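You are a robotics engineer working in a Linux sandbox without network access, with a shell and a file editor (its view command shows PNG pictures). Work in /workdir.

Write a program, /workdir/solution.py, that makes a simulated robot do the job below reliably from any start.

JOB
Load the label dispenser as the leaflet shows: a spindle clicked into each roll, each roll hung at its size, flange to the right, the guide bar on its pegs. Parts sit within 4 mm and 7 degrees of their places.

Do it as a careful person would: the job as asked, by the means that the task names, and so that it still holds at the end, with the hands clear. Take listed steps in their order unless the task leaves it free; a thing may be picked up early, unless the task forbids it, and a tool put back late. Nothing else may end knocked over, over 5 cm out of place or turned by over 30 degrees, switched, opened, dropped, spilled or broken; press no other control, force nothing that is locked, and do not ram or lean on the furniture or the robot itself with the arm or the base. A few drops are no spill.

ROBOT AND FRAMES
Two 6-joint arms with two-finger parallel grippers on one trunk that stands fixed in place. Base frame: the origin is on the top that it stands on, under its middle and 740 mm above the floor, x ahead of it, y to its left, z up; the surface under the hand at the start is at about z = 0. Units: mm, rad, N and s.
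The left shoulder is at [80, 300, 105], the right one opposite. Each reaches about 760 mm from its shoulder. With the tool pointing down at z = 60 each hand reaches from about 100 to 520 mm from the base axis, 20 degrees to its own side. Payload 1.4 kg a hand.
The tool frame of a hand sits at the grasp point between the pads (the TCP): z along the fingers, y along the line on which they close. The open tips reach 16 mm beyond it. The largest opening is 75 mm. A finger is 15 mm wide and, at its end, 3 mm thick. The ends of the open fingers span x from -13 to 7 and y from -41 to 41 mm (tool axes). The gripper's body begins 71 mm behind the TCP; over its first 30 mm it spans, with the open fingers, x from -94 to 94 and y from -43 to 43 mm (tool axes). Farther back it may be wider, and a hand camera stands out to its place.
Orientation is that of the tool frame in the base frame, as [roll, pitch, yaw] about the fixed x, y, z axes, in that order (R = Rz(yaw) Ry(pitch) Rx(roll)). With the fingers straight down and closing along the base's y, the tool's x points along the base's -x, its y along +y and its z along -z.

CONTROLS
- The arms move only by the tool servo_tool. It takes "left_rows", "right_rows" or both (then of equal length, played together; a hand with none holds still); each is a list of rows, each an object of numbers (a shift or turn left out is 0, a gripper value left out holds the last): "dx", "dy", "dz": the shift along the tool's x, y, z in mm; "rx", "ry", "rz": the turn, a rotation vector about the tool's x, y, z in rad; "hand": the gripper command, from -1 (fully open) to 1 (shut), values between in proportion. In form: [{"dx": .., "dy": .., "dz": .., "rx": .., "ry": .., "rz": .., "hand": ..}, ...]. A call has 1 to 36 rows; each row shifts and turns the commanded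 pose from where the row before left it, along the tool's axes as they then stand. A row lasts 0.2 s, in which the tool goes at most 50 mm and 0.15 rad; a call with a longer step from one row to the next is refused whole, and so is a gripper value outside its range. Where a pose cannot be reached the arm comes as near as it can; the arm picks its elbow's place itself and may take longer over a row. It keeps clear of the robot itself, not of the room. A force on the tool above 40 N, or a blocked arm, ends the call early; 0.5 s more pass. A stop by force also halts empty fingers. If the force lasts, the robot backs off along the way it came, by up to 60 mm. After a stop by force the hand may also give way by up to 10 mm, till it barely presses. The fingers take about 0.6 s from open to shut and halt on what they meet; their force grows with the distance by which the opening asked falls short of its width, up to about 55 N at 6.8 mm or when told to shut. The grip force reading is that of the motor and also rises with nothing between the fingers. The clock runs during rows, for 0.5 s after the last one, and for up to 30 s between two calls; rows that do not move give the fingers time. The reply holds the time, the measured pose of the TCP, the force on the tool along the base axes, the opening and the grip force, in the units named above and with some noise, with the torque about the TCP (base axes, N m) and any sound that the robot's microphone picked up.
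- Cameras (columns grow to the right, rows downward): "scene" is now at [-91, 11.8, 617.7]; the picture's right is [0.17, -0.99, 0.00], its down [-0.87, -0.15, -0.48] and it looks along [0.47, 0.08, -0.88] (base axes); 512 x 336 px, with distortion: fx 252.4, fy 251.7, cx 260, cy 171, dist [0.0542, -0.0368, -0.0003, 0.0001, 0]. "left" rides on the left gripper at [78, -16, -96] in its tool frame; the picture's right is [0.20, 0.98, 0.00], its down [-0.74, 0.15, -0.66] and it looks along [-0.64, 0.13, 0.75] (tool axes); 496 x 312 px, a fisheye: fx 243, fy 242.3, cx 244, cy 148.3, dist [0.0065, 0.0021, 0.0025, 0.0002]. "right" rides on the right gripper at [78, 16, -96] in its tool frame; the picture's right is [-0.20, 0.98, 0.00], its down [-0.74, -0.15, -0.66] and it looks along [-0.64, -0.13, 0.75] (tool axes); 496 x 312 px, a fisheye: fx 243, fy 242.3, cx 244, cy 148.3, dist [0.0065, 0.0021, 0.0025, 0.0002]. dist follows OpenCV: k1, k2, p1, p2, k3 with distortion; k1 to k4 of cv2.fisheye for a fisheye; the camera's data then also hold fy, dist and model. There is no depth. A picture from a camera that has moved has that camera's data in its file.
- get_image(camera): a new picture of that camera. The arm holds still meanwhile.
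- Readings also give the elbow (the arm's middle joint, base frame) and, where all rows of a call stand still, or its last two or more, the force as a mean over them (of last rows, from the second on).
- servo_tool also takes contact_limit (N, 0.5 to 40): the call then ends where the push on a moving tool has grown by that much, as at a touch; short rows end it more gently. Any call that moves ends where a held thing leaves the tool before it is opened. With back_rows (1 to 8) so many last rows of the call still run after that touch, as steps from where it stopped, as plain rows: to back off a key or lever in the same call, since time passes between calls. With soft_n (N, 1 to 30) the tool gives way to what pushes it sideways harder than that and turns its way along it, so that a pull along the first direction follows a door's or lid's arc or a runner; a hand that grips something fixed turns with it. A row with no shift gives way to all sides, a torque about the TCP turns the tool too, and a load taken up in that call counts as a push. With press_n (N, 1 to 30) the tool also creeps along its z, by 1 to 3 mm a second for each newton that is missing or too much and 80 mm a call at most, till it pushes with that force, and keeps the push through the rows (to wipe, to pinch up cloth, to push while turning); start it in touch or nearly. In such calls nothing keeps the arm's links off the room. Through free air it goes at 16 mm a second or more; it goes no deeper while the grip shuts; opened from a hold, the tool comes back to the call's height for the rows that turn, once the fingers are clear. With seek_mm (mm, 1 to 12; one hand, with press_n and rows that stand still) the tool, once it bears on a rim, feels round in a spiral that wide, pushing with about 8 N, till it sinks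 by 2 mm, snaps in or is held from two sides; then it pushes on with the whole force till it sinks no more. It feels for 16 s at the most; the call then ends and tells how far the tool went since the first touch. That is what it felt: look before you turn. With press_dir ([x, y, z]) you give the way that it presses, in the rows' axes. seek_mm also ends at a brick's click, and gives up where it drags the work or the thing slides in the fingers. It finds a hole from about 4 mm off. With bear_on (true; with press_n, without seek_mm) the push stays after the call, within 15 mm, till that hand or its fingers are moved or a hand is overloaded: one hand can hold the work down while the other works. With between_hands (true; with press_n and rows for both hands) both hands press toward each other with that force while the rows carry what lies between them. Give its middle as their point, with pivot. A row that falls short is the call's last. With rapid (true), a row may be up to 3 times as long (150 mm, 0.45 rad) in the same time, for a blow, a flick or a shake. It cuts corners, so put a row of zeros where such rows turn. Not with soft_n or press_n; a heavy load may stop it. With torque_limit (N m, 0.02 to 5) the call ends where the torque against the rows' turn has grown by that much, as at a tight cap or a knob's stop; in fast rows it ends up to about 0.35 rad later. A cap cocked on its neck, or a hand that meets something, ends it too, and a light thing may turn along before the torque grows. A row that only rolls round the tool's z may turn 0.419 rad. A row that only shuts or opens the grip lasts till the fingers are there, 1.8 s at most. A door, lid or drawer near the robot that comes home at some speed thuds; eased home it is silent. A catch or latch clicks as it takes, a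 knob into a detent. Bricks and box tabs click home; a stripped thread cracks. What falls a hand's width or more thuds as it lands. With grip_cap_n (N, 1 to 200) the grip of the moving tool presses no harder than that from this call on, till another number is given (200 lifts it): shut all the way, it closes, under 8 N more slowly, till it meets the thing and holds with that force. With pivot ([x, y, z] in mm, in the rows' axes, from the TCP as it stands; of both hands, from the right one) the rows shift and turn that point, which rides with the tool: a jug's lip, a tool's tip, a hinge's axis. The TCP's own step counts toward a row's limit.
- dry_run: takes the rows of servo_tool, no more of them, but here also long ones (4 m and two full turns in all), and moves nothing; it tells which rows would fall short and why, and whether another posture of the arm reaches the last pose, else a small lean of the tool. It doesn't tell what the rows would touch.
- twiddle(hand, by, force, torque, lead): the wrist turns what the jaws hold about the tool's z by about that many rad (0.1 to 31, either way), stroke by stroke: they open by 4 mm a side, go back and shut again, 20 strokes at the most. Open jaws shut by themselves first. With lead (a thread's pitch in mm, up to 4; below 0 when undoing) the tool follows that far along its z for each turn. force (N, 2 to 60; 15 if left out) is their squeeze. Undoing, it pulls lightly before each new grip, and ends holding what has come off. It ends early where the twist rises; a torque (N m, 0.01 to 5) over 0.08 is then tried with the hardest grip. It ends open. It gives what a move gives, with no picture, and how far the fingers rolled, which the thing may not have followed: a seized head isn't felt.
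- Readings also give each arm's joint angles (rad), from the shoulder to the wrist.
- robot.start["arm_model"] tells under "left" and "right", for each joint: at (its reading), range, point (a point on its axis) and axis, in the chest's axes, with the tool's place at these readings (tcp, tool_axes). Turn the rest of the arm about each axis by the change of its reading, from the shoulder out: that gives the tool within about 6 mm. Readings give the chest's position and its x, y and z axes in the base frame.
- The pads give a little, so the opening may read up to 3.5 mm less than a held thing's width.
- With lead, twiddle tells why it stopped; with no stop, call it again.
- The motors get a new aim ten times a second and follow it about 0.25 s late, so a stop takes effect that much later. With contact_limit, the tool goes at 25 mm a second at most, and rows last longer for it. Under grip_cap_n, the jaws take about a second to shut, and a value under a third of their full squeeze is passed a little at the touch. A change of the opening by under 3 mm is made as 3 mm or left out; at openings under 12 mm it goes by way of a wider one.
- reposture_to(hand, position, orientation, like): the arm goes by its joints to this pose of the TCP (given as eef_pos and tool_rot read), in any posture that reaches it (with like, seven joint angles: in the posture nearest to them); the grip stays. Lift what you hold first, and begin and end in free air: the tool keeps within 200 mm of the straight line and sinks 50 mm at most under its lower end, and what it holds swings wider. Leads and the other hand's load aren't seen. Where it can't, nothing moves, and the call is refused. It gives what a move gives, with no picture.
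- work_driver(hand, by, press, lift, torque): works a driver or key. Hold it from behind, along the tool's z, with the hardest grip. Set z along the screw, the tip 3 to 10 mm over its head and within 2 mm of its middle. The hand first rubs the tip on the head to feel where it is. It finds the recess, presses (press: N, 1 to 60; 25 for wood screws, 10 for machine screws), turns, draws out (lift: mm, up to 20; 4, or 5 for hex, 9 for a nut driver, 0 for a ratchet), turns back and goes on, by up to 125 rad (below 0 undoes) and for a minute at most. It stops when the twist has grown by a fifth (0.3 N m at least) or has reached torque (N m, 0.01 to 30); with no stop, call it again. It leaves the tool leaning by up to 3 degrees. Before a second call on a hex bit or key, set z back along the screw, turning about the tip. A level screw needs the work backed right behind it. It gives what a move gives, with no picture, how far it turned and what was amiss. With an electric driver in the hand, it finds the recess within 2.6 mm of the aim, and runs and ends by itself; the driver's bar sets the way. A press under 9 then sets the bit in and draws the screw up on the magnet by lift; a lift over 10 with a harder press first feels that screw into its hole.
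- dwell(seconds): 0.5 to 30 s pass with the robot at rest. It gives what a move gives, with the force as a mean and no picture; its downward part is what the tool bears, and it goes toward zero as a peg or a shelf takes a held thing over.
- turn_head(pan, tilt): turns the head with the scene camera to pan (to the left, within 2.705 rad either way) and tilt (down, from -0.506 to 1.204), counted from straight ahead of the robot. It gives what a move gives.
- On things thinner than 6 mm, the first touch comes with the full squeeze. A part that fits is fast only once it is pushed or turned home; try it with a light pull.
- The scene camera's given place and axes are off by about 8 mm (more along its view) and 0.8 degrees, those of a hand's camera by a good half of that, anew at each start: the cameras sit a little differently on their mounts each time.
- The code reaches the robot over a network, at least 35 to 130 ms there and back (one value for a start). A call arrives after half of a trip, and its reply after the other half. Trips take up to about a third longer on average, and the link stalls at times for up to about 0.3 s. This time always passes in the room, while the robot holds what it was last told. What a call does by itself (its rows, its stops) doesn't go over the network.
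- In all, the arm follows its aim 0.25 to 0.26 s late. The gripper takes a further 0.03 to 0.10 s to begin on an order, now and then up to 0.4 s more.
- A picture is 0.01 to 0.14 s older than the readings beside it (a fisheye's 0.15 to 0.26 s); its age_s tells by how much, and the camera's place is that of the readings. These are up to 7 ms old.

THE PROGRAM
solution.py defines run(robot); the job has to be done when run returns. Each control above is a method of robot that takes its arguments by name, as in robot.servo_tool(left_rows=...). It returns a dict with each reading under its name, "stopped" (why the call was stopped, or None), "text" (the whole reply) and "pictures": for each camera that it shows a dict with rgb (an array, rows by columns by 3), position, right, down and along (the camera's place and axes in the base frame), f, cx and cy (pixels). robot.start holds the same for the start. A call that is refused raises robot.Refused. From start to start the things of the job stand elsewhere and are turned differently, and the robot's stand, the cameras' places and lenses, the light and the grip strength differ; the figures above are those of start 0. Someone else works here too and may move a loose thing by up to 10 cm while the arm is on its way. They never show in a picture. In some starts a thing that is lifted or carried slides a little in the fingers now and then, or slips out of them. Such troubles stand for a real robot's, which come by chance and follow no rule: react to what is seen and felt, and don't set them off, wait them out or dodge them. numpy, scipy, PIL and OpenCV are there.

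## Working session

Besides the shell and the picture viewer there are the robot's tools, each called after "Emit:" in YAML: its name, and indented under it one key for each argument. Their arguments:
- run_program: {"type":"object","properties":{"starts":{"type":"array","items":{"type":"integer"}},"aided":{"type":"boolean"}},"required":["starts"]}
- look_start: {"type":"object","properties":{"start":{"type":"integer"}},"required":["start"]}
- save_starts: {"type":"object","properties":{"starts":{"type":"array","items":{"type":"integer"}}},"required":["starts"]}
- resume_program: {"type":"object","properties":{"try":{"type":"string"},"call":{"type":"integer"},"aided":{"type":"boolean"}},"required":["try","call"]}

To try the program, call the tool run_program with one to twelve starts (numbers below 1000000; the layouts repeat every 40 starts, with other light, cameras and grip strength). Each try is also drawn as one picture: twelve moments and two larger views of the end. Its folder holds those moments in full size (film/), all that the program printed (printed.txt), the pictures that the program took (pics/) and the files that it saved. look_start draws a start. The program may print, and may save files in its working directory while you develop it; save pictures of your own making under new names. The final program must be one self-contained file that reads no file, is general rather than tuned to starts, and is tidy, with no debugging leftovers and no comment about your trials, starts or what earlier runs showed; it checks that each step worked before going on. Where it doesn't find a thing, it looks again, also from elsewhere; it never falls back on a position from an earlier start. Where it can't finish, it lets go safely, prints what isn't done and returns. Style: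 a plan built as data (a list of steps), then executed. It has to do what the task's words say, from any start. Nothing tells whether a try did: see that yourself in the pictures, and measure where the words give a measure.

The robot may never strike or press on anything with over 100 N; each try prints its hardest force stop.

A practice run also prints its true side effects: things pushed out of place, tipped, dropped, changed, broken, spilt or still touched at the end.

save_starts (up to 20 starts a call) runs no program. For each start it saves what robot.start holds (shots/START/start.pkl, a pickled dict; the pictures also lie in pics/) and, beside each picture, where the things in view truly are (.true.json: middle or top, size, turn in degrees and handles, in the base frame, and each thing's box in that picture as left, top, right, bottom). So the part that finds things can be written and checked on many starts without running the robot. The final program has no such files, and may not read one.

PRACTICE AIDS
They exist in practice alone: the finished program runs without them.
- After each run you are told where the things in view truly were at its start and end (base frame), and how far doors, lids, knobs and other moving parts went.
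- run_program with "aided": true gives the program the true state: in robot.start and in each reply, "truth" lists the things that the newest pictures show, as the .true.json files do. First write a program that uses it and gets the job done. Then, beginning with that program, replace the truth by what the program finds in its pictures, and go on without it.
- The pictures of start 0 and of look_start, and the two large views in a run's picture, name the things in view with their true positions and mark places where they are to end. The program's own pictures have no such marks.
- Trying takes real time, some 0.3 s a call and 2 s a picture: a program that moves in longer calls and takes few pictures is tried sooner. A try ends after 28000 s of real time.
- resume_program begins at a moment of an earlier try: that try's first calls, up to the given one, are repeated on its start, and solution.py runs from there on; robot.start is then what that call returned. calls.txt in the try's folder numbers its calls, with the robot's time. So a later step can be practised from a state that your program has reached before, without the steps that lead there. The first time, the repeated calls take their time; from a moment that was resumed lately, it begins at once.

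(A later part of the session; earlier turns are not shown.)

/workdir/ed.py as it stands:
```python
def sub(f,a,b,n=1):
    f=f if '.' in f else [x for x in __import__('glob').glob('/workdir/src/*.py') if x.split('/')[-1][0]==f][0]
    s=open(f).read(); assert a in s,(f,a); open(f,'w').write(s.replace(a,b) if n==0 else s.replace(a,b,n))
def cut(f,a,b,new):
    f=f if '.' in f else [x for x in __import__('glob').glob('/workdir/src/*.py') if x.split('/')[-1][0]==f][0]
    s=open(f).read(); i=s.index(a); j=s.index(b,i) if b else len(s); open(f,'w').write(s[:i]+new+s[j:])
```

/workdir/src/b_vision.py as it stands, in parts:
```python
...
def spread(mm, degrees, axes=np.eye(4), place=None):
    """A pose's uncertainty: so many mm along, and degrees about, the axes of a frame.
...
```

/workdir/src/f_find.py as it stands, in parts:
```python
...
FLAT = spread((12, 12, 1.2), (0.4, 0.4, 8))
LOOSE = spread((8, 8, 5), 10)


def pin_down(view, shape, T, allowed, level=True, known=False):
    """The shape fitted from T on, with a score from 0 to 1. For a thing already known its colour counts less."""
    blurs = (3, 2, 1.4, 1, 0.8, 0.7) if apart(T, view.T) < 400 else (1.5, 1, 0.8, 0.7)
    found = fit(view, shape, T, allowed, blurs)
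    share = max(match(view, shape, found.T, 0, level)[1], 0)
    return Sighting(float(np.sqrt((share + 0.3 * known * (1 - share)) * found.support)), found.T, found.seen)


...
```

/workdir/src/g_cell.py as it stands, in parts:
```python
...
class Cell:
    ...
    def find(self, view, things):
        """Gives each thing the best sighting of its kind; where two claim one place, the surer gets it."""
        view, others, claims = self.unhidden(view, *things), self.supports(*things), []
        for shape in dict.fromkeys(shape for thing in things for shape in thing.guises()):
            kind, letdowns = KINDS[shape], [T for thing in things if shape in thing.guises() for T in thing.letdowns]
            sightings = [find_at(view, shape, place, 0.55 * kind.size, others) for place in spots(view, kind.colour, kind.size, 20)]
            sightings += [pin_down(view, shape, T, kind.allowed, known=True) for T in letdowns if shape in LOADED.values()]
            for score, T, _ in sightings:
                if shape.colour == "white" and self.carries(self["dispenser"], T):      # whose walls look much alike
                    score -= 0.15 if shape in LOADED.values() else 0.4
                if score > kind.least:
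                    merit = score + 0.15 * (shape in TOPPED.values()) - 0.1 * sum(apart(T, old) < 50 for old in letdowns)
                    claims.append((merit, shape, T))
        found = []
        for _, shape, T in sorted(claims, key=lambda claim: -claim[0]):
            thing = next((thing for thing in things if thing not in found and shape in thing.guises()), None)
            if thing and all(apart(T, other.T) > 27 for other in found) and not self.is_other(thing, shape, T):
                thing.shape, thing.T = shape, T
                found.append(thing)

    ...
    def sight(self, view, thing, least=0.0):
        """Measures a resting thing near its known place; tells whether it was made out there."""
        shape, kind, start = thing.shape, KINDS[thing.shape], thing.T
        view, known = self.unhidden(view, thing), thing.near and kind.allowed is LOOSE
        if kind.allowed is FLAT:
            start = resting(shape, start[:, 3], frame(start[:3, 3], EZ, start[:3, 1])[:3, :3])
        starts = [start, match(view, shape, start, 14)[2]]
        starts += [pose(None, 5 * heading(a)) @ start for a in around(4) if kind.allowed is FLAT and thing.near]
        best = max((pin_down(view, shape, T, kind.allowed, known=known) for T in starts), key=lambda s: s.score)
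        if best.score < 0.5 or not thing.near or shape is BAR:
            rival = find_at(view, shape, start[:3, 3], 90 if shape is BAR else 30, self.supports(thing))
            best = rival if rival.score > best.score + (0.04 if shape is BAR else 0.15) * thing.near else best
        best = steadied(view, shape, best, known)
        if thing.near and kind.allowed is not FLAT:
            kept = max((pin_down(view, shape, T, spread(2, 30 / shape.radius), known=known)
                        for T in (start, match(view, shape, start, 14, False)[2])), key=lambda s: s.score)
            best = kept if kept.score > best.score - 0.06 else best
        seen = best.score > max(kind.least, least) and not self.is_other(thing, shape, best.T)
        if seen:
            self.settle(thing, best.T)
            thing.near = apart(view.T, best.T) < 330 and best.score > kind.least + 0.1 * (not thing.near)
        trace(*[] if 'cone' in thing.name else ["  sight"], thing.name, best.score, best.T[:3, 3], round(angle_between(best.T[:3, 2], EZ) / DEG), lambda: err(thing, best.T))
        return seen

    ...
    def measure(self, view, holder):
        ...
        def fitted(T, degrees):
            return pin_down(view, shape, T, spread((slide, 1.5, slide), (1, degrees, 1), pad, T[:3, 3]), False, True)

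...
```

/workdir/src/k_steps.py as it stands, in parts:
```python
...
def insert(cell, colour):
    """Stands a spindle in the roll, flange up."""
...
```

```bash
cd /workdir && cat src/h_calib.py src/i_grips.py
```

```text
# ---------------------------------------------------------------- learning how arms and cameras err

CALIBRATION_VIEWS = 7
ARM_ERRORS = np.r_[[2 * DEG] * 6, [4] * 3, [0.5 * DEG] * 3, [2.5] * 3, [0.7 * DEG] * 2]     # joints, camera, base
HEAD_ERRORS, PLACE_ERRORS = np.r_[6, 6, 10, [0.8 * DEG] * 3], np.array([50, 50, 0.2])


def catch(view, T, reach):
    """The dispenser's fit where it may be up to reach (mm) and some degrees from T."""
    starts = [nudge(T, np.r_[0, 0, 0, 0, 0, yaw * DEG]) for yaw in ((0, -3, 3, -6, 6, -9, 9) if reach > 20 else (0,))]
    return max((fit(view, DISPENSER, match(view, DISPENSER, start, reach, False)[2], spread(12, 5),
                    (5, 4, 3, 2, 1.4, 1, 0.8, 0.7)) for start in starts), key=lambda f: f.support)


class Calibration:
    """Errors of joints, bases and camera mounts under which all pictures agree on where the dispenser stood."""

    def __init__(self, cell):
        self.cell, self.records, self.places, self.x = cell, [], [], np.zeros(2 * len(ARM_ERRORS) + 6)
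        self.nominal = [(arm, arm.mount, arm.first) for arm in cell.arms.values()]

    def new_place(self):
        T = self.cell["dispenser"].T
        self.places.append(resting(DISPENSER, T[:, 3], frame(T[:3, 3], EZ, T[:3, 1])[:3, :3]))
        self.x = np.r_[self.x, 0, 0, 0]

    def adopt(self, x):
        """Puts these errors into effect, and gives the dispenser's places."""
        *parts, head, shifts = np.split(x, np.cumsum([len(ARM_ERRORS)] * 2 + [6]))
        for (arm, mount, first), part in zip(self.nominal, parts):
            arm.offsets, camera, base = np.split(part * ARM_ERRORS, (6, 12))
            arm.mount, arm.footing = nudge(mount, camera), turn((*base[3:], 0))
            arm.footing[:3, 3] = links(arm.side, first)[4][:3, 3] - arm.frames(first)[4][:3, 3] + base[:3]
        self.cell.head_error = nudge(np.eye(4), head * HEAD_ERRORS)
        return [nudge(T, np.r_[dx, dy, 0, 0, 0, yaw])
                for T, (dx, dy, yaw) in zip(self.places, shifts.reshape(-1, 3) * PLACE_ERRORS)]

    def misses(self, x):
        places = self.adopt(x)
        misses = [weight @ gap(self.cell.eye(shot) @ seen, places[k]) for shot, k, seen, weight in self.records]
        return np.concatenate([x] + [miss / (1 + miss @ miss / 60) ** 0.25 for miss in misses])

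    def solve(self):
        result = least_squares(self.misses, self.x, max_nfev=15)
        self.x = result.x
        self.cell["dispenser"].T = self.adopt(self.x)[-1]
        return result.cost

    def add(self, shot, reach):
        """Takes the picture in if it shows the dispenser, in keeping with the others."""
        view = self.cell.view(shot)
        found = catch(view, self.cell["dispenser"].T, reach)
        trace(shot.camera, found.support, found.seen, gap(found.T, self.cell["dispenser"].T) * [1, 1, 1, 57, 57, 57])
        if found.support < 0.52 or found.seen < 0.45:
            return False
        doubt = np.linalg.inv(found.information) + spread(0.3, 0.1)
        before = self.misses(self.x) @ self.misses(self.x) / 2
        self.records.append((shot, len(self.places) - 1, inv(view.T) @ found.T,
                             np.linalg.cholesky(np.linalg.inv(doubt)).T))
        if self.solve() < before + 40:
            return True
        self.records.pop()
        self.solve()
        return False

    def tour(self, arm):
        """Has the hand look at the dispenser from postures far apart; tells whether enough pictures were good."""
        cell, good, used = self.cell, 0, []
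        room = cell.room(extra=CLUTTER)
        postures, worth = cell.viewpoints(arm, apply(cell["dispenser"].T, (0, -10, 30)), 255)
        merit = worth.copy()
        while good < CALIBRATION_VIEWS and len(used) < good + 5 and merit.max() > 0:
            k, margin = int(np.argmax(merit)), 45 if good < 2 else 25
            merit[k] = 0
            if arm.clearance(postures[k], room, OPEN, (), margin + 1, margin) > margin:
                way = route(arm, postures[k], room, margin) or route(arm, postures[k], room, 0.65 * margin)
                if way:
                    arm.move(way)
                    good += self.add(cell.snap(arm.side), 60 if good < 4 else 18)
                used.append(postures[k])
                distances = np.linalg.norm((postures[:, None] - used) * (1, 1, 1, 1, 1, 0.6), axis=2).min(1)
                merit = (merit > 0) * distances * worth
        cell.go(arm, HOME, 25)
        return good >= CALIBRATION_VIEWS

    def overlook(self):
        """Finds the dispenser from the head; tells whether it has been moved."""
        cell, dispenser = self.cell, self.cell["dispenser"]
        shot, old = cell.snap("scene"), dispenser.T
        cell.search(cell.view(shot), [dispenser])
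        if dispenser.T is None:
            dispenser.T = old
            raise Trouble("the dispenser is not to be seen")
        moved = not self.places or differs(old, dispenser.T, 6, 2)
        if moved:
            self.new_place()
        self.add(shot, 10)
        return moved


def calibrate(cell):
    calibration = Calibration(cell)
    calibration.overlook()
    for arm in cell.arms.values():
        for _ in range(4):
            kept = list(calibration.records)
            complete = calibration.tour(arm)
            toured = calibration.records[len(kept):]
            if not calibration.overlook() and complete:
                break
            calibration.records = [record for record in calibration.records if all(record is not r for r in toured)]
            calibration.solve()
        else:
            raise Trouble(f"the {arm.side} camera does not make out the dispenser")
    trace(lambda: calibration.x[:34].reshape(2, -1) * ARM_ERRORS * np.where(ARM_ERRORS < 1, 57, 1))
    trace(lambda: np.linalg.norm(calibration.misses(calibration.x)[len(calibration.x):].reshape(-1, 6), axis=1))


# ---------------------------------------------------------------- ways to hold things and to pass them on

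BACK, LIFT = 60.0, 60.0         # from how far a hand closes in; how far it lifts what it takes
PAD, DEEP_PAD = (-0.5, 0, 9), (-3, 0, 2)
SPINS = np.array([turn(a * EZ) for a in around(24)])


def round_grips(shape, holds):
    """Grips from all sides. A hold: the places along the axis, of which the first that leaves the hand off the rest of
    the thing is taken, the width there, the point on the pads, and a cost."""
    room, grips = Room(shape.solids), []
    for (places, width, pad, cost), tilt in itertools.product(holds, range(-180, 180, 15)):
        end_on = shape is SPINDLE and 10 < tilt % 180 < 65      # the hand's camera looks along the axis
        for z in places:
            T = shift(*pad) @ turn((180 - tilt) * DEG * EY) @ shift(0, 0, -z)
            if room.clearance(hand_limbs("left", inv(T), width + 5), 2, 1.4) > 1.4:
                grips.append(Grip(T, width, cost + 0.15 * (tilt % 90 > 0) + 0.15 * (tilt % 30 > 0) + 1.8 * end_on))
                break
    return grips


@lru_cache(maxsize=None)
def grips_of(shape):
    rim = [((0,), 56, DEEP_PAD, 0), ((0,), 56, PAD, 0.3), ((3,), 56, PAD, 0.7)]
    upper, lower = np.arange(19.8, 23.5, 0.8), -np.arange(17.5, 21, 0.8)
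    if shape is BAR:        # best at a hole, where the fingers pass the hanging rolls
        holds = [(108, tilt, 0.35) for tilt in (22, 30, 40)] + [(-107, tilt, 0) for tilt in (8, 0, -10, -20, -30)]
        holds += itertools.product(range(-102, 103, 34), range(-45, 46, 15), [1.5])
        return [Grip(shift(1, 0, 16) @ turn((180 + tilt) * DEG * EY) @ shift(x, 0, 4.2 - 6 * abs(np.sin(tilt * DEG))),
                     14, cost + abs(tilt) / 300) for x, tilt, cost in holds]
    if shape is SPINDLE:
        return round_grips(shape, [(upper, 11.6, PAD, 0), (lower, 11.6, PAD, 0.2), ((-1, -2, -3, -4), 22.6, PAD, 0),
                                   ((9.8,), 40, PAD, 1)])
    if shape in TOPPED.values():        # to press on the spindle
        return [grip for grip in round_grips(shape, [(upper + SEATED + 1, 11.6, PAD, 0)]) if grip.T[2, 2] < -0.96]
    if shape in ROLLS.values():
        return round_grips(shape, rim + [((6,), 56, PAD, 1.3), ((-3,), 56, PAD, 0.7)])
    return round_grips(shape, rim + [(upper + SEATED, 11.6, PAD, 0), (lower - SEATED, 11.6, PAD, 0.2)])


def spins_of(shape, step=1):
    return SPINS[::12 if shape is BAR else step]


Stance = namedtuple("Stance", "cost arm grip T")


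def stance(arm, shape, T, grip, opening, room):
    """The best tool pose for taking up, or letting go of, a thing at T with this grip; None if there is none.

    A grip yet to be taken needs some room to spare, as it never turns out quite as planned."""
    least_leeway, least_free = (-0.005, 0.0) if grip is arm.grip else (0.02, 1.2)
    poses = T @ spins_of(shape) @ inv(grip.T)
    paths = [poses, poses @ shift(0, 0, -25), poses @ shift(0, 0, -BACK), shift(0, 0, 25) @ poses, shift(0, 0, LIFT) @ poses]
    postures = arm.solve(np.array(paths))
    leeways = arm.leeway(postures).min(0)
    costs = grip.cost + 3 * (1 + poses[:, 2, 2]) + 4 * poses[:, 2, 1] ** 2 + 0.04 / np.maximum(leeways, 0.018)
    for balk in arm.balks:
        costs += 5 * np.exp(-(((poses - balk)[:, :3] / (0.6, 0.6, 0.6, 50)) ** 2).sum((1, 2)))
    best = None
    for k in sorted(np.flatnonzero(leeways > least_leeway), key=lambda k: costs[k]):
        if best and costs[k] + 0.5 > best.cost:
            break
        free = 8.0
        for step, width in enumerate([opening] * 3 + [grip.width] * 3):
            if free > least_free:
                free = arm.clearance(postures[step % 5, k], room, width, (), free, least_free)
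        if free > least_free:
            shyness = 0.4 * (18 - arm.crowding(arm.frames(postures[0, k]), opening, (), 18))   # the robot keeps off itself
            best = best_of([best, Stance(costs[k] + 4 / max(free, 1.1) + shyness, arm, grip, poses[k])])
    return best


def best_of(stances):
    return min(filter(None, stances), key=lambda s: s.cost, default=None)


def ways_to_take(cell, thing):
    """Stances, the best first; after troubles with the thing, others get their chance."""
    room, chance = cell.room(thing), np.random.default_rng(thing.failures)
    takes = filter(None, (stance(arm, thing.shape, thing.T, grip, grip.opening, room)
                          for grip in grips_of(thing.shape) for arm in cell.arms.values() if not arm.load))
    takes = [take._replace(cost=take.cost + chance.uniform(0, thing.failures / 2)) for take in takes]
    return sorted(takes, key=lambda take: take.cost)


@lru_cache(maxsize=None)
def handshakes(side, shape, held, taken):
    """Poses of the taker's tool in the giver's frame in which the two hands stay apart, each with its gap."""
    if shape is not BAR and (held.T[2, :3] @ taken.T[2, :3] > 0.9 or abs(held.T[2, 2] + taken.T[2, 2]) > 1.75):
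        return []
    taker = next(s for s in BASES if s != side)
    giver = Room(solids_of(hand_limbs(side, np.eye(4), held.width) + hand_limbs(side, np.eye(4), held.release)[-6:]))
    found = []
    for between in held.T @ spins_of(shape, 2) @ inv(taken.T):
        free = 12.0 if between[2, 2] < 0.35 or shape is BAR else 0
        for T, width in ((between, taken.width), (between, taken.opening), (between @ shift(0, 0, -30), taken.opening),
                         (shift(0, 0, 20) @ between, taken.width), (shift(0, 0, 45) @ between, taken.width)):
            if free > 3:
                free = giver.clearance(hand_limbs(taker, T, width), free, 3)
        if free > 3:
            found.append((free, between))
    return found


MEETING_PLACES = np.array([(300, 0, 170), (250, 0, 230), (350, 0, 200), (300, 70, 190), (300, -70, 190)])
PASS_COST = 3.0
Meeting = namedtuple("Meeting", "cost giver posture taken between")


class Planner:
    """Finds the fewest passes from hand to hand after which a thing can be put where it is to go."""

    def __init__(self, cell, thing, goal):
        self.cell, self.thing, self.goal, self.room = cell, thing, goal, cell.room(thing)
        self.wide = cell.room(thing, extra=CLUTTER)
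        for name in ("ending", "onward", "offers", "meeting"):
            setattr(self, name, lru_cache(maxsize=None)(getattr(self, name)))

    def ending(self, arm, grip):
        """How this grip puts the thing down."""
        shape = self.thing.shape
        flips = np.pi * EX * np.arange(1 + (shape in ROLLS.values()))[:, None]      # a bare roll has no upper side
        return best_of(stance(arm, shape, self.goal.pose() @ turn(flip), grip, grip.release, self.room) for flip in flips)

    def offers(self, arm, grip):
        """Tool poses and postures in which the arm can hold the thing out."""
        poses = np.vstack([poses_with(grip.T[:3, 3], place) for place in MEETING_PLACES])
        poses = poses[arm.leeway(arm.solve(poses)) > 0.12]
        poses = poses[arm.leeway(arm.solve(poses @ shift(0, 0, -BACK))) > 0.05]
        return poses, arm.solve(poses)

    def meeting(self, giver, held, taken):
        taker, options = self.cell.other(giver), []
        for free, between in handshakes(giver.side, self.thing.shape, held, taken):
            poses, postures = self.offers(giver, held)
            ends, starts = taker.solve(poses @ between), taker.solve(poses @ between @ shift(0, 0, -BACK))
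            leeways = np.minimum(np.minimum(taker.leeway(ends), taker.leeway(starts) + 0.05), giver.leeway(postures))
            effort = np.linalg.norm((postures - giver.q) * EFFORT, axis=1) + np.linalg.norm((ends - HOME) * EFFORT, axis=1)
            options += [(PASS_COST / 2 + taken.cost + 8 / free + 0.1 / leeways[k] + 0.2 * effort[k], postures[k], ends[k], starts[k], between)
                        for k in np.flatnonzero(leeways > 0.1)]
        for cost, posture, end, start, between in sorted(options, key=lambda option: option[0])[:25]:
            solids, eye = giver.solids(posture, held.width), (taker.frames(start)[4] @ taker.mount)[:3, 3]
            middle = (giver.frames(posture)[4] @ held.T)[:3, 3]
            if (giver.clearance(posture, self.wide, held.release, (), 16, 15) > 15
                    and all(taker.clearance(q, self.wide, taken.opening, (), 16, 15) > 15 for q in (end, start))
                    and taker.clearance(end, Room(solids[-len(ARM):]), taken.opening, (), 11, 10) > 10
                    and all(s.entry(eye, (middle - eye)[None])[0] > 0.93 for s in solids)):
                return Meeting(cost, giver, posture, taken, between)

    def onward(self, arm, grip, passes):
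        """The cost of getting the thing down from this grip with so many passes, and the first step; or None."""
        if not passes:
            return self.ending(arm, grip) and (self.ending(arm, grip).cost, self.ending(arm, grip))
        takers = [(self.onward(self.cell.other(arm), g, passes - 1), g) for g in grips_of(self.thing.shape)
                  if g.cost < 0.5 and handshakes(arm.side, self.thing.shape, grip, g)]
        best = None
        for rest, taken in sorted((t for t in takers if t[0]), key=lambda t: t[0][0]):
            meeting = not (best and rest[0] + 1 > best[0]) and self.meeting(arm, grip, taken)
            if meeting and (not best or rest[0] + meeting.cost < best[0]):
                best = rest[0] + meeting.cost, meeting
        return best

    def next_step(self):
        """A stance in which to take the thing up or put it down, a meeting in which to pass it on, or None."""
        thing, holder, ways = self.thing, self.cell.holder(self.thing), []
        takes = [] if holder else ways_to_take(self.cell, thing)
        for passes in range(4):
            if holder:
                ways += filter(None, [self.onward(holder, holder.grip, passes)])
            rests = ((take, self.onward(take.arm, take.grip, passes)) for take in takes)
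            ways += itertools.islice(((take.cost + rest[0], take) for take, rest in rests if rest), 4)
            if ways and (passes or min(cost for cost, _ in ways) < 3 + PASS_COST):
                return min(ways, key=lambda way: way[0])[1]
```

```bash
cd /workdir && cat src/j_skills.py
```

```text
# ---------------------------------------------------------------- taking, passing and putting

PECKS = np.array([(0, 0), (1, 0), (-1, 0), (0.5, 0.87), (-0.5, -0.87), (-0.5, 0.87), (0.5, -0.87),
                  (1.5, 0.87), (-1.5, -0.87), (-1.5, 0.87), (1.5, -0.87), (2, 0), (-2, 0), (0, 1.73), (0, -1.73)])


class Goal:
    """A pose on a base. The thing enters it from so far above, and may drop the last few mm into it."""

    def __init__(self, base, local, entry, drop=0.0):
        self.base, self.local, self.entry, self.drop = base, shift(0, 0, drop) @ local, entry - drop, drop

    def pose(self):
        return self.base.T @ self.local


def hover(cell, arm, T):
    """Brings the tool to T, with the other arm out of the way."""
    cell.park(cell.other(arm))
    if differs(arm.T, T, 8, 4):
        cell.go(arm, arm.solve(T))


def back_off(arm):
    arm.glide(arm.T @ shift(0, 0, -BACK), pace=22)


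def grasp(arm, thing, grip, T):
    """From behind T along the fingers to T; shuts them there."""
    arm.glide(T @ shift(0, 0, -26), 1.5, 20)
    arm.glide(T @ shift(0, 0, -10))
    arm.glide(T, 1.1)
    arm.send([{"hand": 1}, {}])
    trace("  shut", arm.side, arm.width)
    if not arm.holds(grip):
        arm.open_to(grip.opening)
        back_off(arm)
        raise thing.lost("is not between the fingers")
    arm.load, arm.grip, arm.fumbles = thing, copy.copy(grip), 0


def let_go(arm):
    width, arm.load = arm.grip.release, None
    arm.open_to(width)
    back_off(arm)


def take(cell, thing, take):
    """Grasps a resting thing; tells whether it lay as planned for."""
    arm, planned = take.arm, thing.T
    arm.open_to(take.grip.opening)
    hover(cell, arm, take.T @ shift(0, 0, -BACK))
    cell.watch(arm, thing)
    if differs(thing.T, planned, 5, 9):
        return False
    T = thing.T @ inv(planned) @ take.T
    grasp(arm, thing, take.grip, T)
    return True


def lift(cell, arm):
    arm.glide(shift(0, 0, 20) @ arm.T, pace=8)
    arm.glide(shift(0, 0, LIFT - 20) @ arm.T, pace=20)
    cell.measure(cell.look(arm.side), arm)


def pass_on(cell, thing, meeting):
    giver, taker = meeting.giver, cell.other(meeting.giver)
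    cell.park(taker)
    cell.go(giver, meeting.posture)
    taker.open_to(meeting.taken.opening)
    planned, held = giver.T @ meeting.between, giver.grip.T
    cell.go(taker, taker.solve(planned @ shift(0, 0, -BACK)))
    cell.measure(cell.look(giver.side), giver)
    if differs(giver.grip.T, held, 7, 8):
        return
    view, start = cell.unhidden(cell.look(taker.side), thing), giver.T @ giver.grip.T
    seen = max((pin_down(view, thing.shape, T, spread(3, 1.5), False, True)
                for T in (start, match(view, thing.shape, start, 10, False)[2])), key=lambda s: s.score)
    T = aligned(thing.shape, seen.T, planned @ meeting.taken.T) @ inv(meeting.taken.T)
    trace("  pass", seen.score, gap(seen.T, start) * [1, 1, 1, 57, 57, 57], gap(T, planned) * [1, 1, 1, 57, 57, 57])
    if seen.score < 0.48 or differs(T, planned, 15, 12):
        raise Trouble(f"the {thing.name} is not held out as planned")
    grasp(taker, thing, meeting.taken, T)
    let_go(giver)
    cell.measure(cell.look(taker.side), taker)
    cell.park(giver)


def lower(arm, T):
    """Down to T in short steps; gives the height that is left where the thing meets something first."""
    left, stalls = arm.T[2, 3] - T[2, 3], 0
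    while left > 1.3 and stalls < 2:
        arm.glide(shift(0, 0, max(left - 8, -0.5)) @ T, pace=6)
        before, left = left, arm.T[2, 3] - T[2, 3]
        stalls = stalls + 1 if before - left < 0.25 * min(before, 8) else 0
        trace("   lower", gap(arm.T, T)[:3], arm.force)
    return left


def feel_in(arm, T, asides):
    """Down to T; while the thing bears on a rim, lifts it and tries a little aside. Gives the height left, and where."""
    left = 0.0
    for aside in asides:
        if left:
            arm.glide(pose(None, aside + (left + 4) * EZ) @ T, 0.7, 6)
        left = lower(arm, pose(None, aside) @ T)
        trace("   peck", aside, left)
        if left < 3:
            break
    return left, aside


def drop_in(arm, T):
    return feel_in(arm, T, 3.5 * PECKS[:7] @ np.eye(2, 3))[0]


def slot_in(arm, T):
    """Lowers a roll between its walls, then with its plain face close by one of them, so that the flange passes the other."""
    axis, above = (T @ arm.grip.T)[:3, 2], None
    for height, aside in ((33, 1.0), (20, -1.7), (0, 0)):
        if above:
            arm.glide(pose(None, above * EZ + aside * axis) @ T, pace=6)
        left, above = lower(arm, pose(None, height * EZ + aside * axis) @ T), height
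        if left > 3:
            break
    return left + height


def thread(arm, T):
    """Puts the bar's hole between the fingers on its peg, then sweeps the far end over the other peg till it is caught."""
    end = np.sign(inv(arm.grip.T)[0, 3])
    hole = T @ arm.grip.T @ shift(end * PEG[0], 0, -6)

    def tipped(height, rise, swing=0.0):
        return shift(0, 0, height) @ hole @ turn(swing * DEG * EZ) @ turn(end * rise * DEG * EY) @ inv(hole) @ T

    arm.glide(tipped(23, 2), 0.7)
    left, aside = feel_in(arm, tipped(9, 2), 2.5 * PECKS @ hole[:3, :2].T)
    if left > 3:
        return left + 9
    hole, T, swings = pose(None, aside) @ hole, pose(None, aside) @ T, []
    for swing, rise in ((0, 0), (1.6, 0), (-1.6, 0), (1.6, 0), (-2.4, -2), (2.4, -2), (-2, -2), (2, -2)):
        arm.move([arm.solve(tipped(9, rise, swing))], pace=2)
        swings.append((swing, gap(arm.T, T)[5] / DEG))
        trace("   swept", swings[-1], gap(arm.T, T)[:3])
        if len(swings) > 2:
            told, done = np.abs(np.subtract(*swings[-2:]))
            if told - done > 1.5:
                arm.glide(tipped(9, rise))
                return lower(arm, tipped(0, rise))
    return 18


def put(cell, thing, goal, ending):
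    """Sets the held thing down at its goal, still in the grip; tells whether all stood as planned for."""
    arm, above = ending.arm, shift(0, 0, LIFT) @ ending.T
    hover(cell, arm, above)
    if cell.hides(cell.watch(arm, goal.base), goal.base):
        cell.peer(arm, goal.base.T[:3, 3], 190)
        cell.watch(arm, goal.base)
        hover(cell, arm, above)
    for looks in range(4):
        T = aligned(thing.shape, goal.pose(), arm.T @ arm.grip.T) @ inv(arm.grip.T)
        if differs(T, ending.T, 6, 5):
            return False
        if goal.entry < 20 or looks == 3 or (looks and norm(gap(T, arm.T)[:2]) < 1.8):
            break
        arm.glide(shift(0, 0, goal.entry + 3) @ T, 1.2)
        cell.watch(arm, goal.base)
    arm.glide(shift(0, 0, goal.entry) @ T, 0.7)
    left = (thread if thing.shape is BAR else slot_in if thing.shape in LOADED.values() else drop_in)(arm, T)
    if left > 3:
        arm.glide(shift(0, 0, LIFT) @ T)
        raise Trouble(f"the {thing.name} stops {left:.0f} mm above its place")
    thing.T, thing.near = shift(0, 0, -goal.drop) @ goal.pose(), True
    return True


def set_aside(cell, arm):
    """Lays what the hand holds on a free spot of the desk, as low as it goes."""
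    thing, grip = arm.load, arm.grip
    hand = np.vstack([apply(T, limb.points) for limb, T in hand_limbs(arm.side, np.eye(4), grip.release)])
    resting_turns = [(spin @ turn(tilt * DEG * EY) @ twist @ inv(grip.T))[:3, :3] for spin in SPINS
                     for tilt, _ in RESTS[thing.shape] for twist in spins_of(thing.shape, 6)]
    turns = np.vstack([resting_turns, TURNS])
    turns = turns[turns[:, 2, 2] < -0.4]
    heights = np.maximum(2 - (turns[:, 2] @ apply(grip.T, thing.shape.corners).T).min(1), 5 - (turns[:, 2] @ hand.T).min(1))
    lowest = np.argsort(heights + turns[:, 2] @ grip.T[:3, 3])[:40]
    places = sorted(itertools.product(range(150, 460, 30), range(-450, 460, 30)),
                    key=lambda p: 0.3 * norm(p - arm.T[:2, 3]) + abs(norm(p - BASES[arm.side][:2]) - 300))
    room, others = cell.room(thing), Room([POST, *STAND, *cell.fences, *cell.solids(thing)])
    for margin, k, place in itertools.product((30, 10), lowest, places):
        T = pose(turns[k], (*place, heights[k]))
        postures = arm.solve(np.array([T, shift(0, 0, LIFT) @ T, T @ shift(0, 0, -BACK)]))
        if (arm.leeway(postures).min() > 0.05
                and others.clearance([(limb, T @ at) for limb, at in arm.burden()], margin + 1, margin) > margin
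                and all(arm.clearance(q, room, grip.release, (), 4, 3) > 3 for q in postures)):
            hover(cell, arm, shift(0, 0, LIFT) @ T)
            arm.glide(shift(0, 0, 25) @ T)
            lower(arm, T)
            thing.T, thing.near = arm.T @ grip.T, False
            return let_go(arm)
    raise Trouble(f"there is no room to lay the {thing.name} down")


def empty_hands(cell, but=None):
    """Lays down all but one thing, and that too if its grip has brought troubles."""
    for arm in cell.arms.values():
        if arm.load and (arm.load is not but or arm.fumbles > 1):
            set_aside(cell, arm)


def clear_away(cell, thing):
    """Moves a thing that is in the way, or that lies badly for its goal, to a free spot."""
    empty_hands(cell)
    if not cell.confirm(thing):
        takes = ways_to_take(cell, thing)
        if not takes:
            thing.near = False
            raise thing.lost("seems to lie where no grip serves")
        if take(cell, thing, takes[0]):
            lift(cell, takes[0].arm)
            set_aside(cell, takes[0].arm)


def advance(cell, thing, goal):
    """Does the next part of getting the thing to its goal: a look, a grasp, a pass or the setting down."""
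    empty_hands(cell, thing)
    cell.subjects = thing, goal.base
    if cell.confirm(goal.base, thing):
        return
    step = Planner(cell, thing, goal).next_step()
    trace(thing.name, lambda: say(cell, thing, step))
    if step is None:
        clear_away(cell, thing)
    elif isinstance(step, Meeting):
        pass_on(cell, thing, step)
    elif not cell.holder(thing):
        if take(cell, thing, step):
            lift(cell, step.arm)
    elif put(cell, thing, goal, step):
        let_go(step.arm)
        cell.tally()
        cell.subjects = (thing if thing in cell.things else goal.base,)
        with suppress(Trouble):
            cell.watch(step.arm, *cell.subjects)
```

```bash
cd /workdir && cat src/k_steps.py; cat e.py bld.sh rs.sh tr.sh mk.sh; cat dev.py
```

```text
# ---------------------------------------------------------------- the steps of the job

HOLES = [shift(x, 0, BLOCK_HEIGHT + ROLL_HALF) for x in (0, -HOLE_PITCH, HOLE_PITCH)]
IN_ROLL = shift(0, 0, SEATED)
SLOTS = {colour: shift((k - 1) * SLOT_PITCH - 1.5, 0, SLOT_HEIGHT) @ turn(np.pi / 2 * EY) for k, colour in enumerate(SIZES)}
ON_PEGS = shift(0, PEG[1], PEG[2] + BAR_HALF)


def press_stance(cell, T, *but):
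    """How a hand best pushes straight down on the spindle of a roll that lies at T."""
    shape, room = TOPPED["white"], cell.room(*but)
    return best_of(stance(arm, shape, T, grip, grip.opening, room) for arm in cell.arms.values() for grip in grips_of(shape))


def good_holes(cell):
    """The loading block's holes over which a spindle can be pressed home."""
    small = [thing for thing in cell.things if KINDS[thing.shape].allowed is LOOSE]
    return [hole for hole in HOLES if press_stance(cell, cell["loading block"].T @ hole, *small)]


def is_seated(cell, colour):
    block, roll = cell["loading block"], cell[f"{colour} roll"]
    leeway = 8 if any(arm.load for arm in cell.arms.values()) else 3.5
    return has_spindle(cell, colour) or (block.near and roll.near and any(
        rests_at(cell, roll, block.T @ hole, leeway, 6, 8) for hole in good_holes(cell)))


def seat(cell, colour):
    """Lays the roll over a hole of the loading block, which leaves room for the spindle's stub."""
    block, roll = cell["loading block"], cell[f"{colour} roll"]
    if cell.confirm(block, roll):
        return
    holes = good_holes(cell)
    if not holes:
        raise Trouble("the loading block is out of reach")

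    def nearest(hole):
        place = (block.T @ hole)[:2, 3]
        return min(((norm(thing.T[:2, 3] - place), thing) for thing in cell.lying(roll)
                    if KINDS[thing.shape].allowed is LOOSE), key=lambda pair: pair[0], default=(75, None))

    hole = max(holes, key=lambda hole: min(nearest(hole)[0], 75))
    room, neighbour = nearest(hole)
    if room > 60:
        advance(cell, roll, Goal(block, hole, 9))
    else:
        clear_away(cell, neighbour)


def has_spindle(cell, colour):
    return cell[f"{colour} roll"].shape is not ROLLS[colour]


def insert(cell, colour):
    """Stands a spindle in the roll, flange up."""
    roll = cell[f"{colour} roll"]
    spindles = [thing for thing in cell.things if thing.shape is SPINDLE]
    spindle = min(spindles, key=lambda s: (not cell.holder(s), s.T is None, s.failures, s not in cell.subjects,
                                           0 if s.T is None else apart(s.T, roll.T)))
    advance(cell, spindle, Goal(roll, IN_ROLL, 39, 3))


def is_clicked(cell, colour):
    return cell[f"{colour} roll"].shape is LOADED[colour]


def click(cell, colour):
    """Presses the spindle home; where that cannot be done, takes it out again."""
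    block, roll = cell["loading block"], cell[f"{colour} roll"]
    empty_hands(cell)
    cell.subjects = (roll,)
    if cell.confirm(block, roll):
        return
    step = press_stance(cell, roll.T, roll)
    if not step or not any(rests_at(cell, roll, block.T @ hole, 9, 7, 10) for hole in HOLES):
        return take_apart(cell, roll)
    if not take(cell, roll, step):
        return
    arm = step.arm
    for force in (18, 30, 30):
        if roll.shape is TOPPED[colour]:
            arm.press(force)
            roll.shape = LOADED[colour] if any(word in arm.heard for word in ("snap", "click")) else roll.shape
            trace("  press", force, apply(inv(roll.T), arm.T[:3, 3]), arm.force)
    let_go(arm)
    arm.reset_aim()
    if roll.shape is TOPPED[colour]:
        raise Trouble("the spindle does not click")


def take_apart(cell, roll):
    spindle = Thing("spindle", SPINDLE, roll.T @ IN_ROLL @ shift(0, 0, 1))
    roll.shape, spindle.near = ROLLS[roll.shape.colour], True
    cell.things.append(spindle)
    clear_away(cell, spindle)


def is_hung(cell, colour):
    """This low and this straight between its walls, a roll can only hang with both stubs in their notches."""
    roll = cell[f"{colour} roll"]
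    return roll.near and rests_at(cell, roll, cell["dispenser"].T @ SLOTS[colour], 6.5, 6, 14)


def hang(cell, colour):
    advance(cell, cell[f"{colour} roll"], Goal(cell["dispenser"], SLOTS[colour], 42))


def is_barred(cell, _):
    """Level, this low and in line with the pegs, the bar can only lie with them in its holes."""
    bar = cell["guide bar"]
    if not bar.near or cell.holder(bar):
        return False
    ends = apply(inv(cell["dispenser"].T @ ON_PEGS) @ bar.T, [PEG[0] * EX, -PEG[0] * EX])
    return (np.abs(ends) < (PEG[0] + 15, 5, 7)).all()


def fit_bar(cell, _):
    advance(cell, cell["guide bar"], Goal(cell["dispenser"], ON_PEGS, 27))


def is_ready(cell, _):
    return cell.calibrated


def get_ready(cell, _):
    """Learns the room, and how arms and cameras err."""
    if not cell.fences:
        for arm in cell.arms.values():
            arm.move([HOME])
        cell.robot.turn_head(pan=HEAD[0], tilt=HEAD[1])
        cell.fences = fences(cell.look("scene"))
    calibrate(cell)
    cell.fences = []
    cell.fences, cell.calibrated = fences(cell.look("scene")), True
    cell.survey()


def is_checked(cell, _):
    return cell.checked


def check(cell, _):
    """Sees from close by that all is still in place, and takes the hands clear."""
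    cell.survey()
    dispenser, parts = cell["dispenser"], [thing for thing in cell.things if thing.shape in (BAR, *LOADED.values())]
    cell.subjects = (dispenser,)
    cell.inspect(dispenser, parts)
    for part in parts:
        cell.subjects = (part,)
        cell.confirm(part)
    for arm in cell.arms.values():
        cell.park(arm)
    cell.checked = True


Step = namedtuple("Step", "text is_done do colour")
PLAN = [Step("look around", is_ready, get_ready, None),
        *(step for colour, size in SIZES.items() for step in (
            Step(f"lay roll {size} on the loading block", is_seated, seat, colour),
            Step(f"stand a spindle in roll {size}", has_spindle, insert, colour),
            Step(f"click the spindle into roll {size}", is_clicked, click, colour),
            Step(f"hang roll {size} at its size", is_hung, hang, colour))),
        Step("put the guide bar on its pegs", is_barred, fit_bar, None),
        Step("check the work, with the hands clear", is_checked, check, None)]
MOST_TURNS, MOST_TROUBLES = 150, 14


def recover(cell):
    """After a trouble: notes what the hands still hold, draws them back and looks afresh."""
    cell.rest()
    for thing in cell.subjects:
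        thing.failures, thing.near = thing.failures + 1, False
    for arm in cell.arms.values():
        arm.fumbles += 1
        if arm.load and not arm.holds(arm.grip):
            arm.load.T, arm.load.near, arm.load = None, False, None
        with suppress(Trouble, cell.robot.Refused):
            if arm.load and arm.T[2, 3] < 100:
                arm.glide(shift(0, 0, LIFT) @ arm.T)
            elif not arm.load and (arm.T[2, 3] < 100 or apart(arm.T, cell.other(arm).T) < 70):
                back_off(arm)
            arm.reset_aim()
    if cell.calibrated:
        cell.survey()


def execute(cell):
    """Always works on the first step of the plan that is not, or no longer, done; gives the steps left."""
    troubles = 0
    for _ in range(MOST_TURNS):
        step = next((step for step in PLAN if not step.is_done(cell, step.colour)), None)
        if step is None or troubles > MOST_TROUBLES:
            break
        trace(lambda: mark(cell, step))
        try:
            cell.checked = False
            step.do(cell, step.colour)
        except (Trouble, cell.robot.Refused) as trouble:
            print(f"{step.text}: {trouble}")
            trace("TROUBLE", trouble)
            troubles += 1
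            with suppress(Trouble, cell.robot.Refused):
                recover(cell)
    return [step for step in PLAN if not (cell.calibrated and step.is_done(cell, step.colour))]


def run(robot):
    cell = Cell(robot)
    left = execute(cell)
    for finish in (lambda: empty_hands(cell), *(lambda arm=arm: cell.park(arm) for arm in cell.arms.values())):
        with suppress(Trouble, robot.Refused):
            finish()
    print("Not done: " + "; ".join(step.text for step in left) if left else "The dispenser is loaded.")
_run=run
def run(robot):
    global LOG,MOST_TROUBLES
    LOG=open('trace.txt','w'); MOST_TROUBLES=5
    _run(Counted(robot))
#!/bin/bash
cat /workdir/src/*.py /workdir/dev.py "$@" > /workdir/solution.py; python3 -m py_compile /workdir/solution.py
#!/bin/bash
# dev: build for a resume: rs.sh RUN CALL
echo "RUN,CALL='$1',$2" > /tmp/rc.py; /workdir/bld.sh /tmp/rc.py /workdir/r.py
#!/bin/bash
# dev: condensed trace
grep -v -e "sight" -e "^\[.*\] \(left\|right\|scene\) " -e " glide " /workdir/runs/$1*_start$2/trace.txt | awk '{k=$0; sub(/^\[[^]]*\] /,"",k); if (k!=p || k !~ /^==/) print; if (k ~ /^==/) p=k}' | cut -c1-150
#!/bin/bash
# dev: run a script after the sources
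cat /workdir/src/*.py /workdir/dev.py "$1" > /tmp/t_$$.py; shift; OMP_NUM_THREADS=1 OPENBLAS_NUM_THREADS=1 python3 /tmp/t_$$.py "$@"
import pickle,json,os,sys,glob,time
np.set_printoptions(precision=2, suppress=True, linewidth=170)
def start(i): return pickle.load(open(f'/workdir/shots/{i}/start.pkl','rb'))
def truth(i,cam='scene'): return json.load(open(f'/workdir/shots/{i}/pics/000_{cam}.true.json'))['things']
def picture(f):
    f=f[:-4] if f.endswith('.png') else f
    p=json.load(open(f+'.json')); p['rgb']=cv2.imread(f+'.png')[...,::-1].copy(); return p
def draw(view,shape,T,s=3,im=None,col=(0,255,0),raw=None):
    if im is None: im=cv2.resize(np.clip(view.rgb,0,255).astype(np.uint8)[...,::-1],None,fx=s,fy=s,interpolation=cv2.INTER_CUBIC)
    P=apply(T,shape.outline(apply(inv(T),view.T[:3,3]))[:,:3]); P=P[view.shows(P)]
    for u in view.pixels(P): cv2.circle(im,tuple(((u+.5)*s-.5).round().astype(int).tolist()),1 if s>2 else 0,col,-1)
    return im
def crop(view,shape,T,s=6,w=50,h=42,both=True):
    u=view.pixels(T[:3,3]).round().astype(int); u=np.clip(u,[w,h],view.size-[w,h])
    a=cv2.resize(np.clip(view.rgb,0,255).astype(np.uint8)[...,::-1],None,fx=s,fy=s,interpolation=cv2.INTER_CUBIC); b=draw(view,shape,T,s,a.copy())
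    return np.vstack([i[(u[1]-h)*s:(u[1]+h)*s,(u[0]-w)*s:(u[0]+w)*s] for i in ((a,b) if both else (b,))])
def grid(ims,cols):
    h=max(i.shape[0] for i in ims); w=max(i.shape[1] for i in ims)
    ims=[cv2.copyMakeBorder(i,0,h-i.shape[0],0,w-i.shape[1],0) for i in ims]
    while len(ims)%cols: ims.append(np.zeros_like(ims[0]))
    return np.vstack([np.hstack(ims[i:i+cols]) for i in range(0,len(ims),cols)])
sys.path.insert(0,'/workdir')
CLOCK=dict(t=0,n=0,pic=0); LOG=None
def trace(*a):
    a=[x() if callable(x) else x for x in a]
    if 'cone' in str(a[0]): return
    print(f"[{CLOCK['t']:.0f}s c{CLOCK['n']} p{CLOCK['pic']}]",*[round(x,2) if isinstance(x,float) else x for x in a],file=LOG,flush=True)
def mark(cell,step):
    dump(cell,f"cell_{CLOCK['n']}.pkl"); return '== '+step.text
TRUTH=[]
def true(name,near=None):
    L=[t for t in TRUTH if name in t['name']]
    return min(L,key=lambda t:0 if near is None else norm(np.array(t['centre'])-near)) if L else None
def err(thing,T):
    t=true(thing.name.split()[-1] if 'block' not in thing.name else thing.name,T[:3,3]) if thing.name!='spindle' else true('roll spindle',T[:3,3])
    if thing.name.endswith('roll'): t=true('label roll',T[:3,3])
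    if thing.name=='dispenser': t=true('dispenser base'); T=T@shift(0,-12.5,32)
    if 'block' in thing.name: T=T@shift(0,0,9)
    return f"err {(T[:3,3]-t['centre']).round(1)} t{t['tilt']}" if t else ''
class Counted:
    def __init__(s,r): s.r=r; s.start=r.start; s.Refused=r.Refused
    def __getattr__(s,k):
        def f(**a):
            x=getattr(s.r,k)(**a); CLOCK['n']+=1; CLOCK['t']=x.get('time_s',CLOCK['t'])
            if k=='get_image': CLOCK['pic']=CLOCK['n']
            if 'truth' in x: TRUTH[:]=x['truth'] if isinstance(x['truth'],list) else x['truth']['things']
            if 'heard' in x['text'] or 'sound' in x['text'] or x['stopped']: trace('    TEXT',x['stopped'],[l for l in x['text'].split('\n') if 'sound' in l or 'heard' in l])
            odd=[l for l in x['text'].split('\n') if 'short' in l or 'reach' in l]
            if odd: trace('    ODD',odd)
            return x
        return f
_snap=Cell.snap
def _snap2(s,camera):
    x=_snap(s,camera)
    if LOG: dump(s,f"shot_{CLOCK['n']}.pkl",shot=(x.camera,x.arms))
    return x
Cell.snap=_snap2
def dump(cell,name,**more):
    d=dict(arms={s:{k:v for k,v in vars(a).items() if k not in('robot','load','grip')}|{'grip':a.grip and (a.grip.T,a.grip.width),'anchor':a.grip and a.grip.anchor}|{'load':cell.things.index(a.load) if a.load else None} for s,a in cell.arms.items()},
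      things=[(t.name,shape_name(t.shape),{k:v for k,v in vars(t).items() if k not in('name','shape')}) for t in cell.things],fences=[f.corners for f in cell.fences],
      rest={k:v for k,v in vars(cell).items() if k not in('robot','arms','things','fences','subjects')},**more)
    pickle.dump(d,open(name,'wb'))
def shapes():
    return dict(SPINDLE=SPINDLE,LB=LOADING_BLOCK,SB=SPINDLE_BLOCK,BAR=BAR,D=DISPENSER,CONE=CONE,DISH=DISH,**ROLLS,**{'L'+k:v for k,v in LOADED.items()},**{'T'+k:v for k,v in TOPPED.items()})
def shape_name(s): return [k for k,v in shapes().items() if v is s][0]
def undump(name,robot=None):
    d=pickle.load(open(name,'rb')); c=Cell.__new__(Cell); c.robot=robot; c.subjects=(); vars(c).update(d['rest']); c.fences=[Solid(f) for f in d['fences']]; c.things=[]; c.arms={}
    for n,s,v in d['things']:
        t=Thing(n,shapes()[s],v['T']); vars(t).update(v); c.things.append(t)
    for s,v in d['arms'].items():
        a=Arm.__new__(Arm); vars(a).update(dict(fumbles=0,balks=[],trail=[])|v); a.robot=robot; a.grip=a.grip and Grip(*a.grip); a.grip and setattr(a.grip,'anchor',v.get('anchor',a.grip.T)); a.load=None if a.load is None else c.things[a.load]; c.arms[s]=a
    return c,d
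def gname(g): return f"w{g.width:.0f}z{apply(inv(g.T),PAD)[2]:.0f}t{np.arctan2(g.T[0,2],-g.T[2,2])/DEG:.0f}"+(f"x{apply(inv(g.T),PAD)[0]:.0f}" if g.width==14 else '')
def say(cell,thing,step):
    if step is None: return 'NOWAY'
    if isinstance(step,Meeting): return f"pass>{cell.other(step.giver).side[0].upper()} {gname(step.taken)} c{step.cost:.1f}"
    return f"{'put' if cell.holder(thing) else 'take'} {step.arm.side[0].upper()} {gname(step.grip)} tilt{angle_between(step.T[:3,2],-EZ)/DEG:.0f} c{step.cost:.1f}"
def shot(run,n):
    """cell and view of picture n (call count as in the trace)"""
    d0=f'/workdir/runs/{run}/'; c,d=undump(d0+f'shot_{n}.pkl'); cam,arms=d['shot']
    ns=sorted(int(f.split('_')[-1][:-4]) for f in glob.glob(d0+'shot_*.pkl')); fs=sorted(glob.glob(d0+'pics/*.png'))[-len(ns):]
    f=fs[ns.index(n)]; assert cam in f
    return c,c.view(Shot(cam,picture(f),arms))
def plot(ys,lim,w=260,h=170):
    im=np.full((h,w,3),255,np.uint8)
    for g in (-.5,0,.5): y=int(h/2-g*h/2); cv2.line(im,(0,y),(w,y),(200,200,200),1)
    for y,col in zip(ys,((200,0,0),(0,0,0),(0,0,220))):
        P=np.c_[np.linspace(4,w-4,len(y)),h/2-np.clip(np.array(y)/lim,-1,1)*h/2].astype(np.int32); cv2.polylines(im,[P],False,col,1,cv2.LINE_AA)
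        if col[0]:
            for p in P: cv2.circle(im,tuple(p.tolist()),2,col,-1)
    cv2.rectangle(im,(0,0),(w-1,h-1),(0,0,0)); return im
def show(run,n,names,s=2,box=None):
    c,v=shot(run,n); im=None
    for name,col in zip(names,((0,255,0),(0,0,255),(255,0,255))):
        t=c[name] if name!='s' else min((t for t in c.things if t.shape is SPINDLE and t.T is not None),key=lambda t:(not c.holder(t),apart(t.T,c['white roll'].T))); a=c.holder(t)
        if a: c.measure(v,a); T=a.T@a.grip.T
        else: c.sight(v,t); T=t.T
        im=draw(c.unhidden(v,t),t.shape,T,s,im,col)
    u=v.pixels(T[:3,3]).astype(int); u=np.clip(u,(100,80),v.size-(100,80))
    return im[(u[1]-80)*s:(u[1]+80)*s,(u[0]-100)*s:(u[0]+100)*s]
```

```bash
cd /workdir && cp -r src src_029 && cat > /tmp/p1.py <<'EOF'
import sys; sys.path.insert(0,'/workdir')
from ed import *
sub('f','''def pin_down(view, shape, T, allowed, level=True, known=False):
    """The shape fitted from T on, with a score from 0 to 1. For a thing already known its colour counts less."""''','''def pin_down(view, shape, T, allowed, level=True, known=0.0):
    """The shape fitted from T on, with a score from 0 to 1. The surer it is known to be there, the less its colour counts."""''')
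sub('f','(share + 0.3 * known * (1 - share))','(share + known * (1 - share))')
sub('f','LOOSE = spread((8, 8, 5), 10)\n','LOOSE = spread((8, 8, 5), 10)\nSEEN_BEFORE, HELD = 0.3, 0.42\n')
sub('g','kind.allowed, known=True) for T in letdowns','kind.allowed, known=SEEN_BEFORE) for T in letdowns')
sub('g','thing), thing.near and kind.allowed is LOOSE','thing), SEEN_BEFORE * (thing.near and kind.allowed is LOOSE)')
sub('g','T[:3, 3]), False, True)','T[:3, 3]), False, HELD)')
sub('j','spread(3, 1.5), False, True)','spread(3, 1.5), False, HELD)')
EOF
python3 /tmp/p1.py && ./bld.sh e.py && echo ok
```

```text
ok
```

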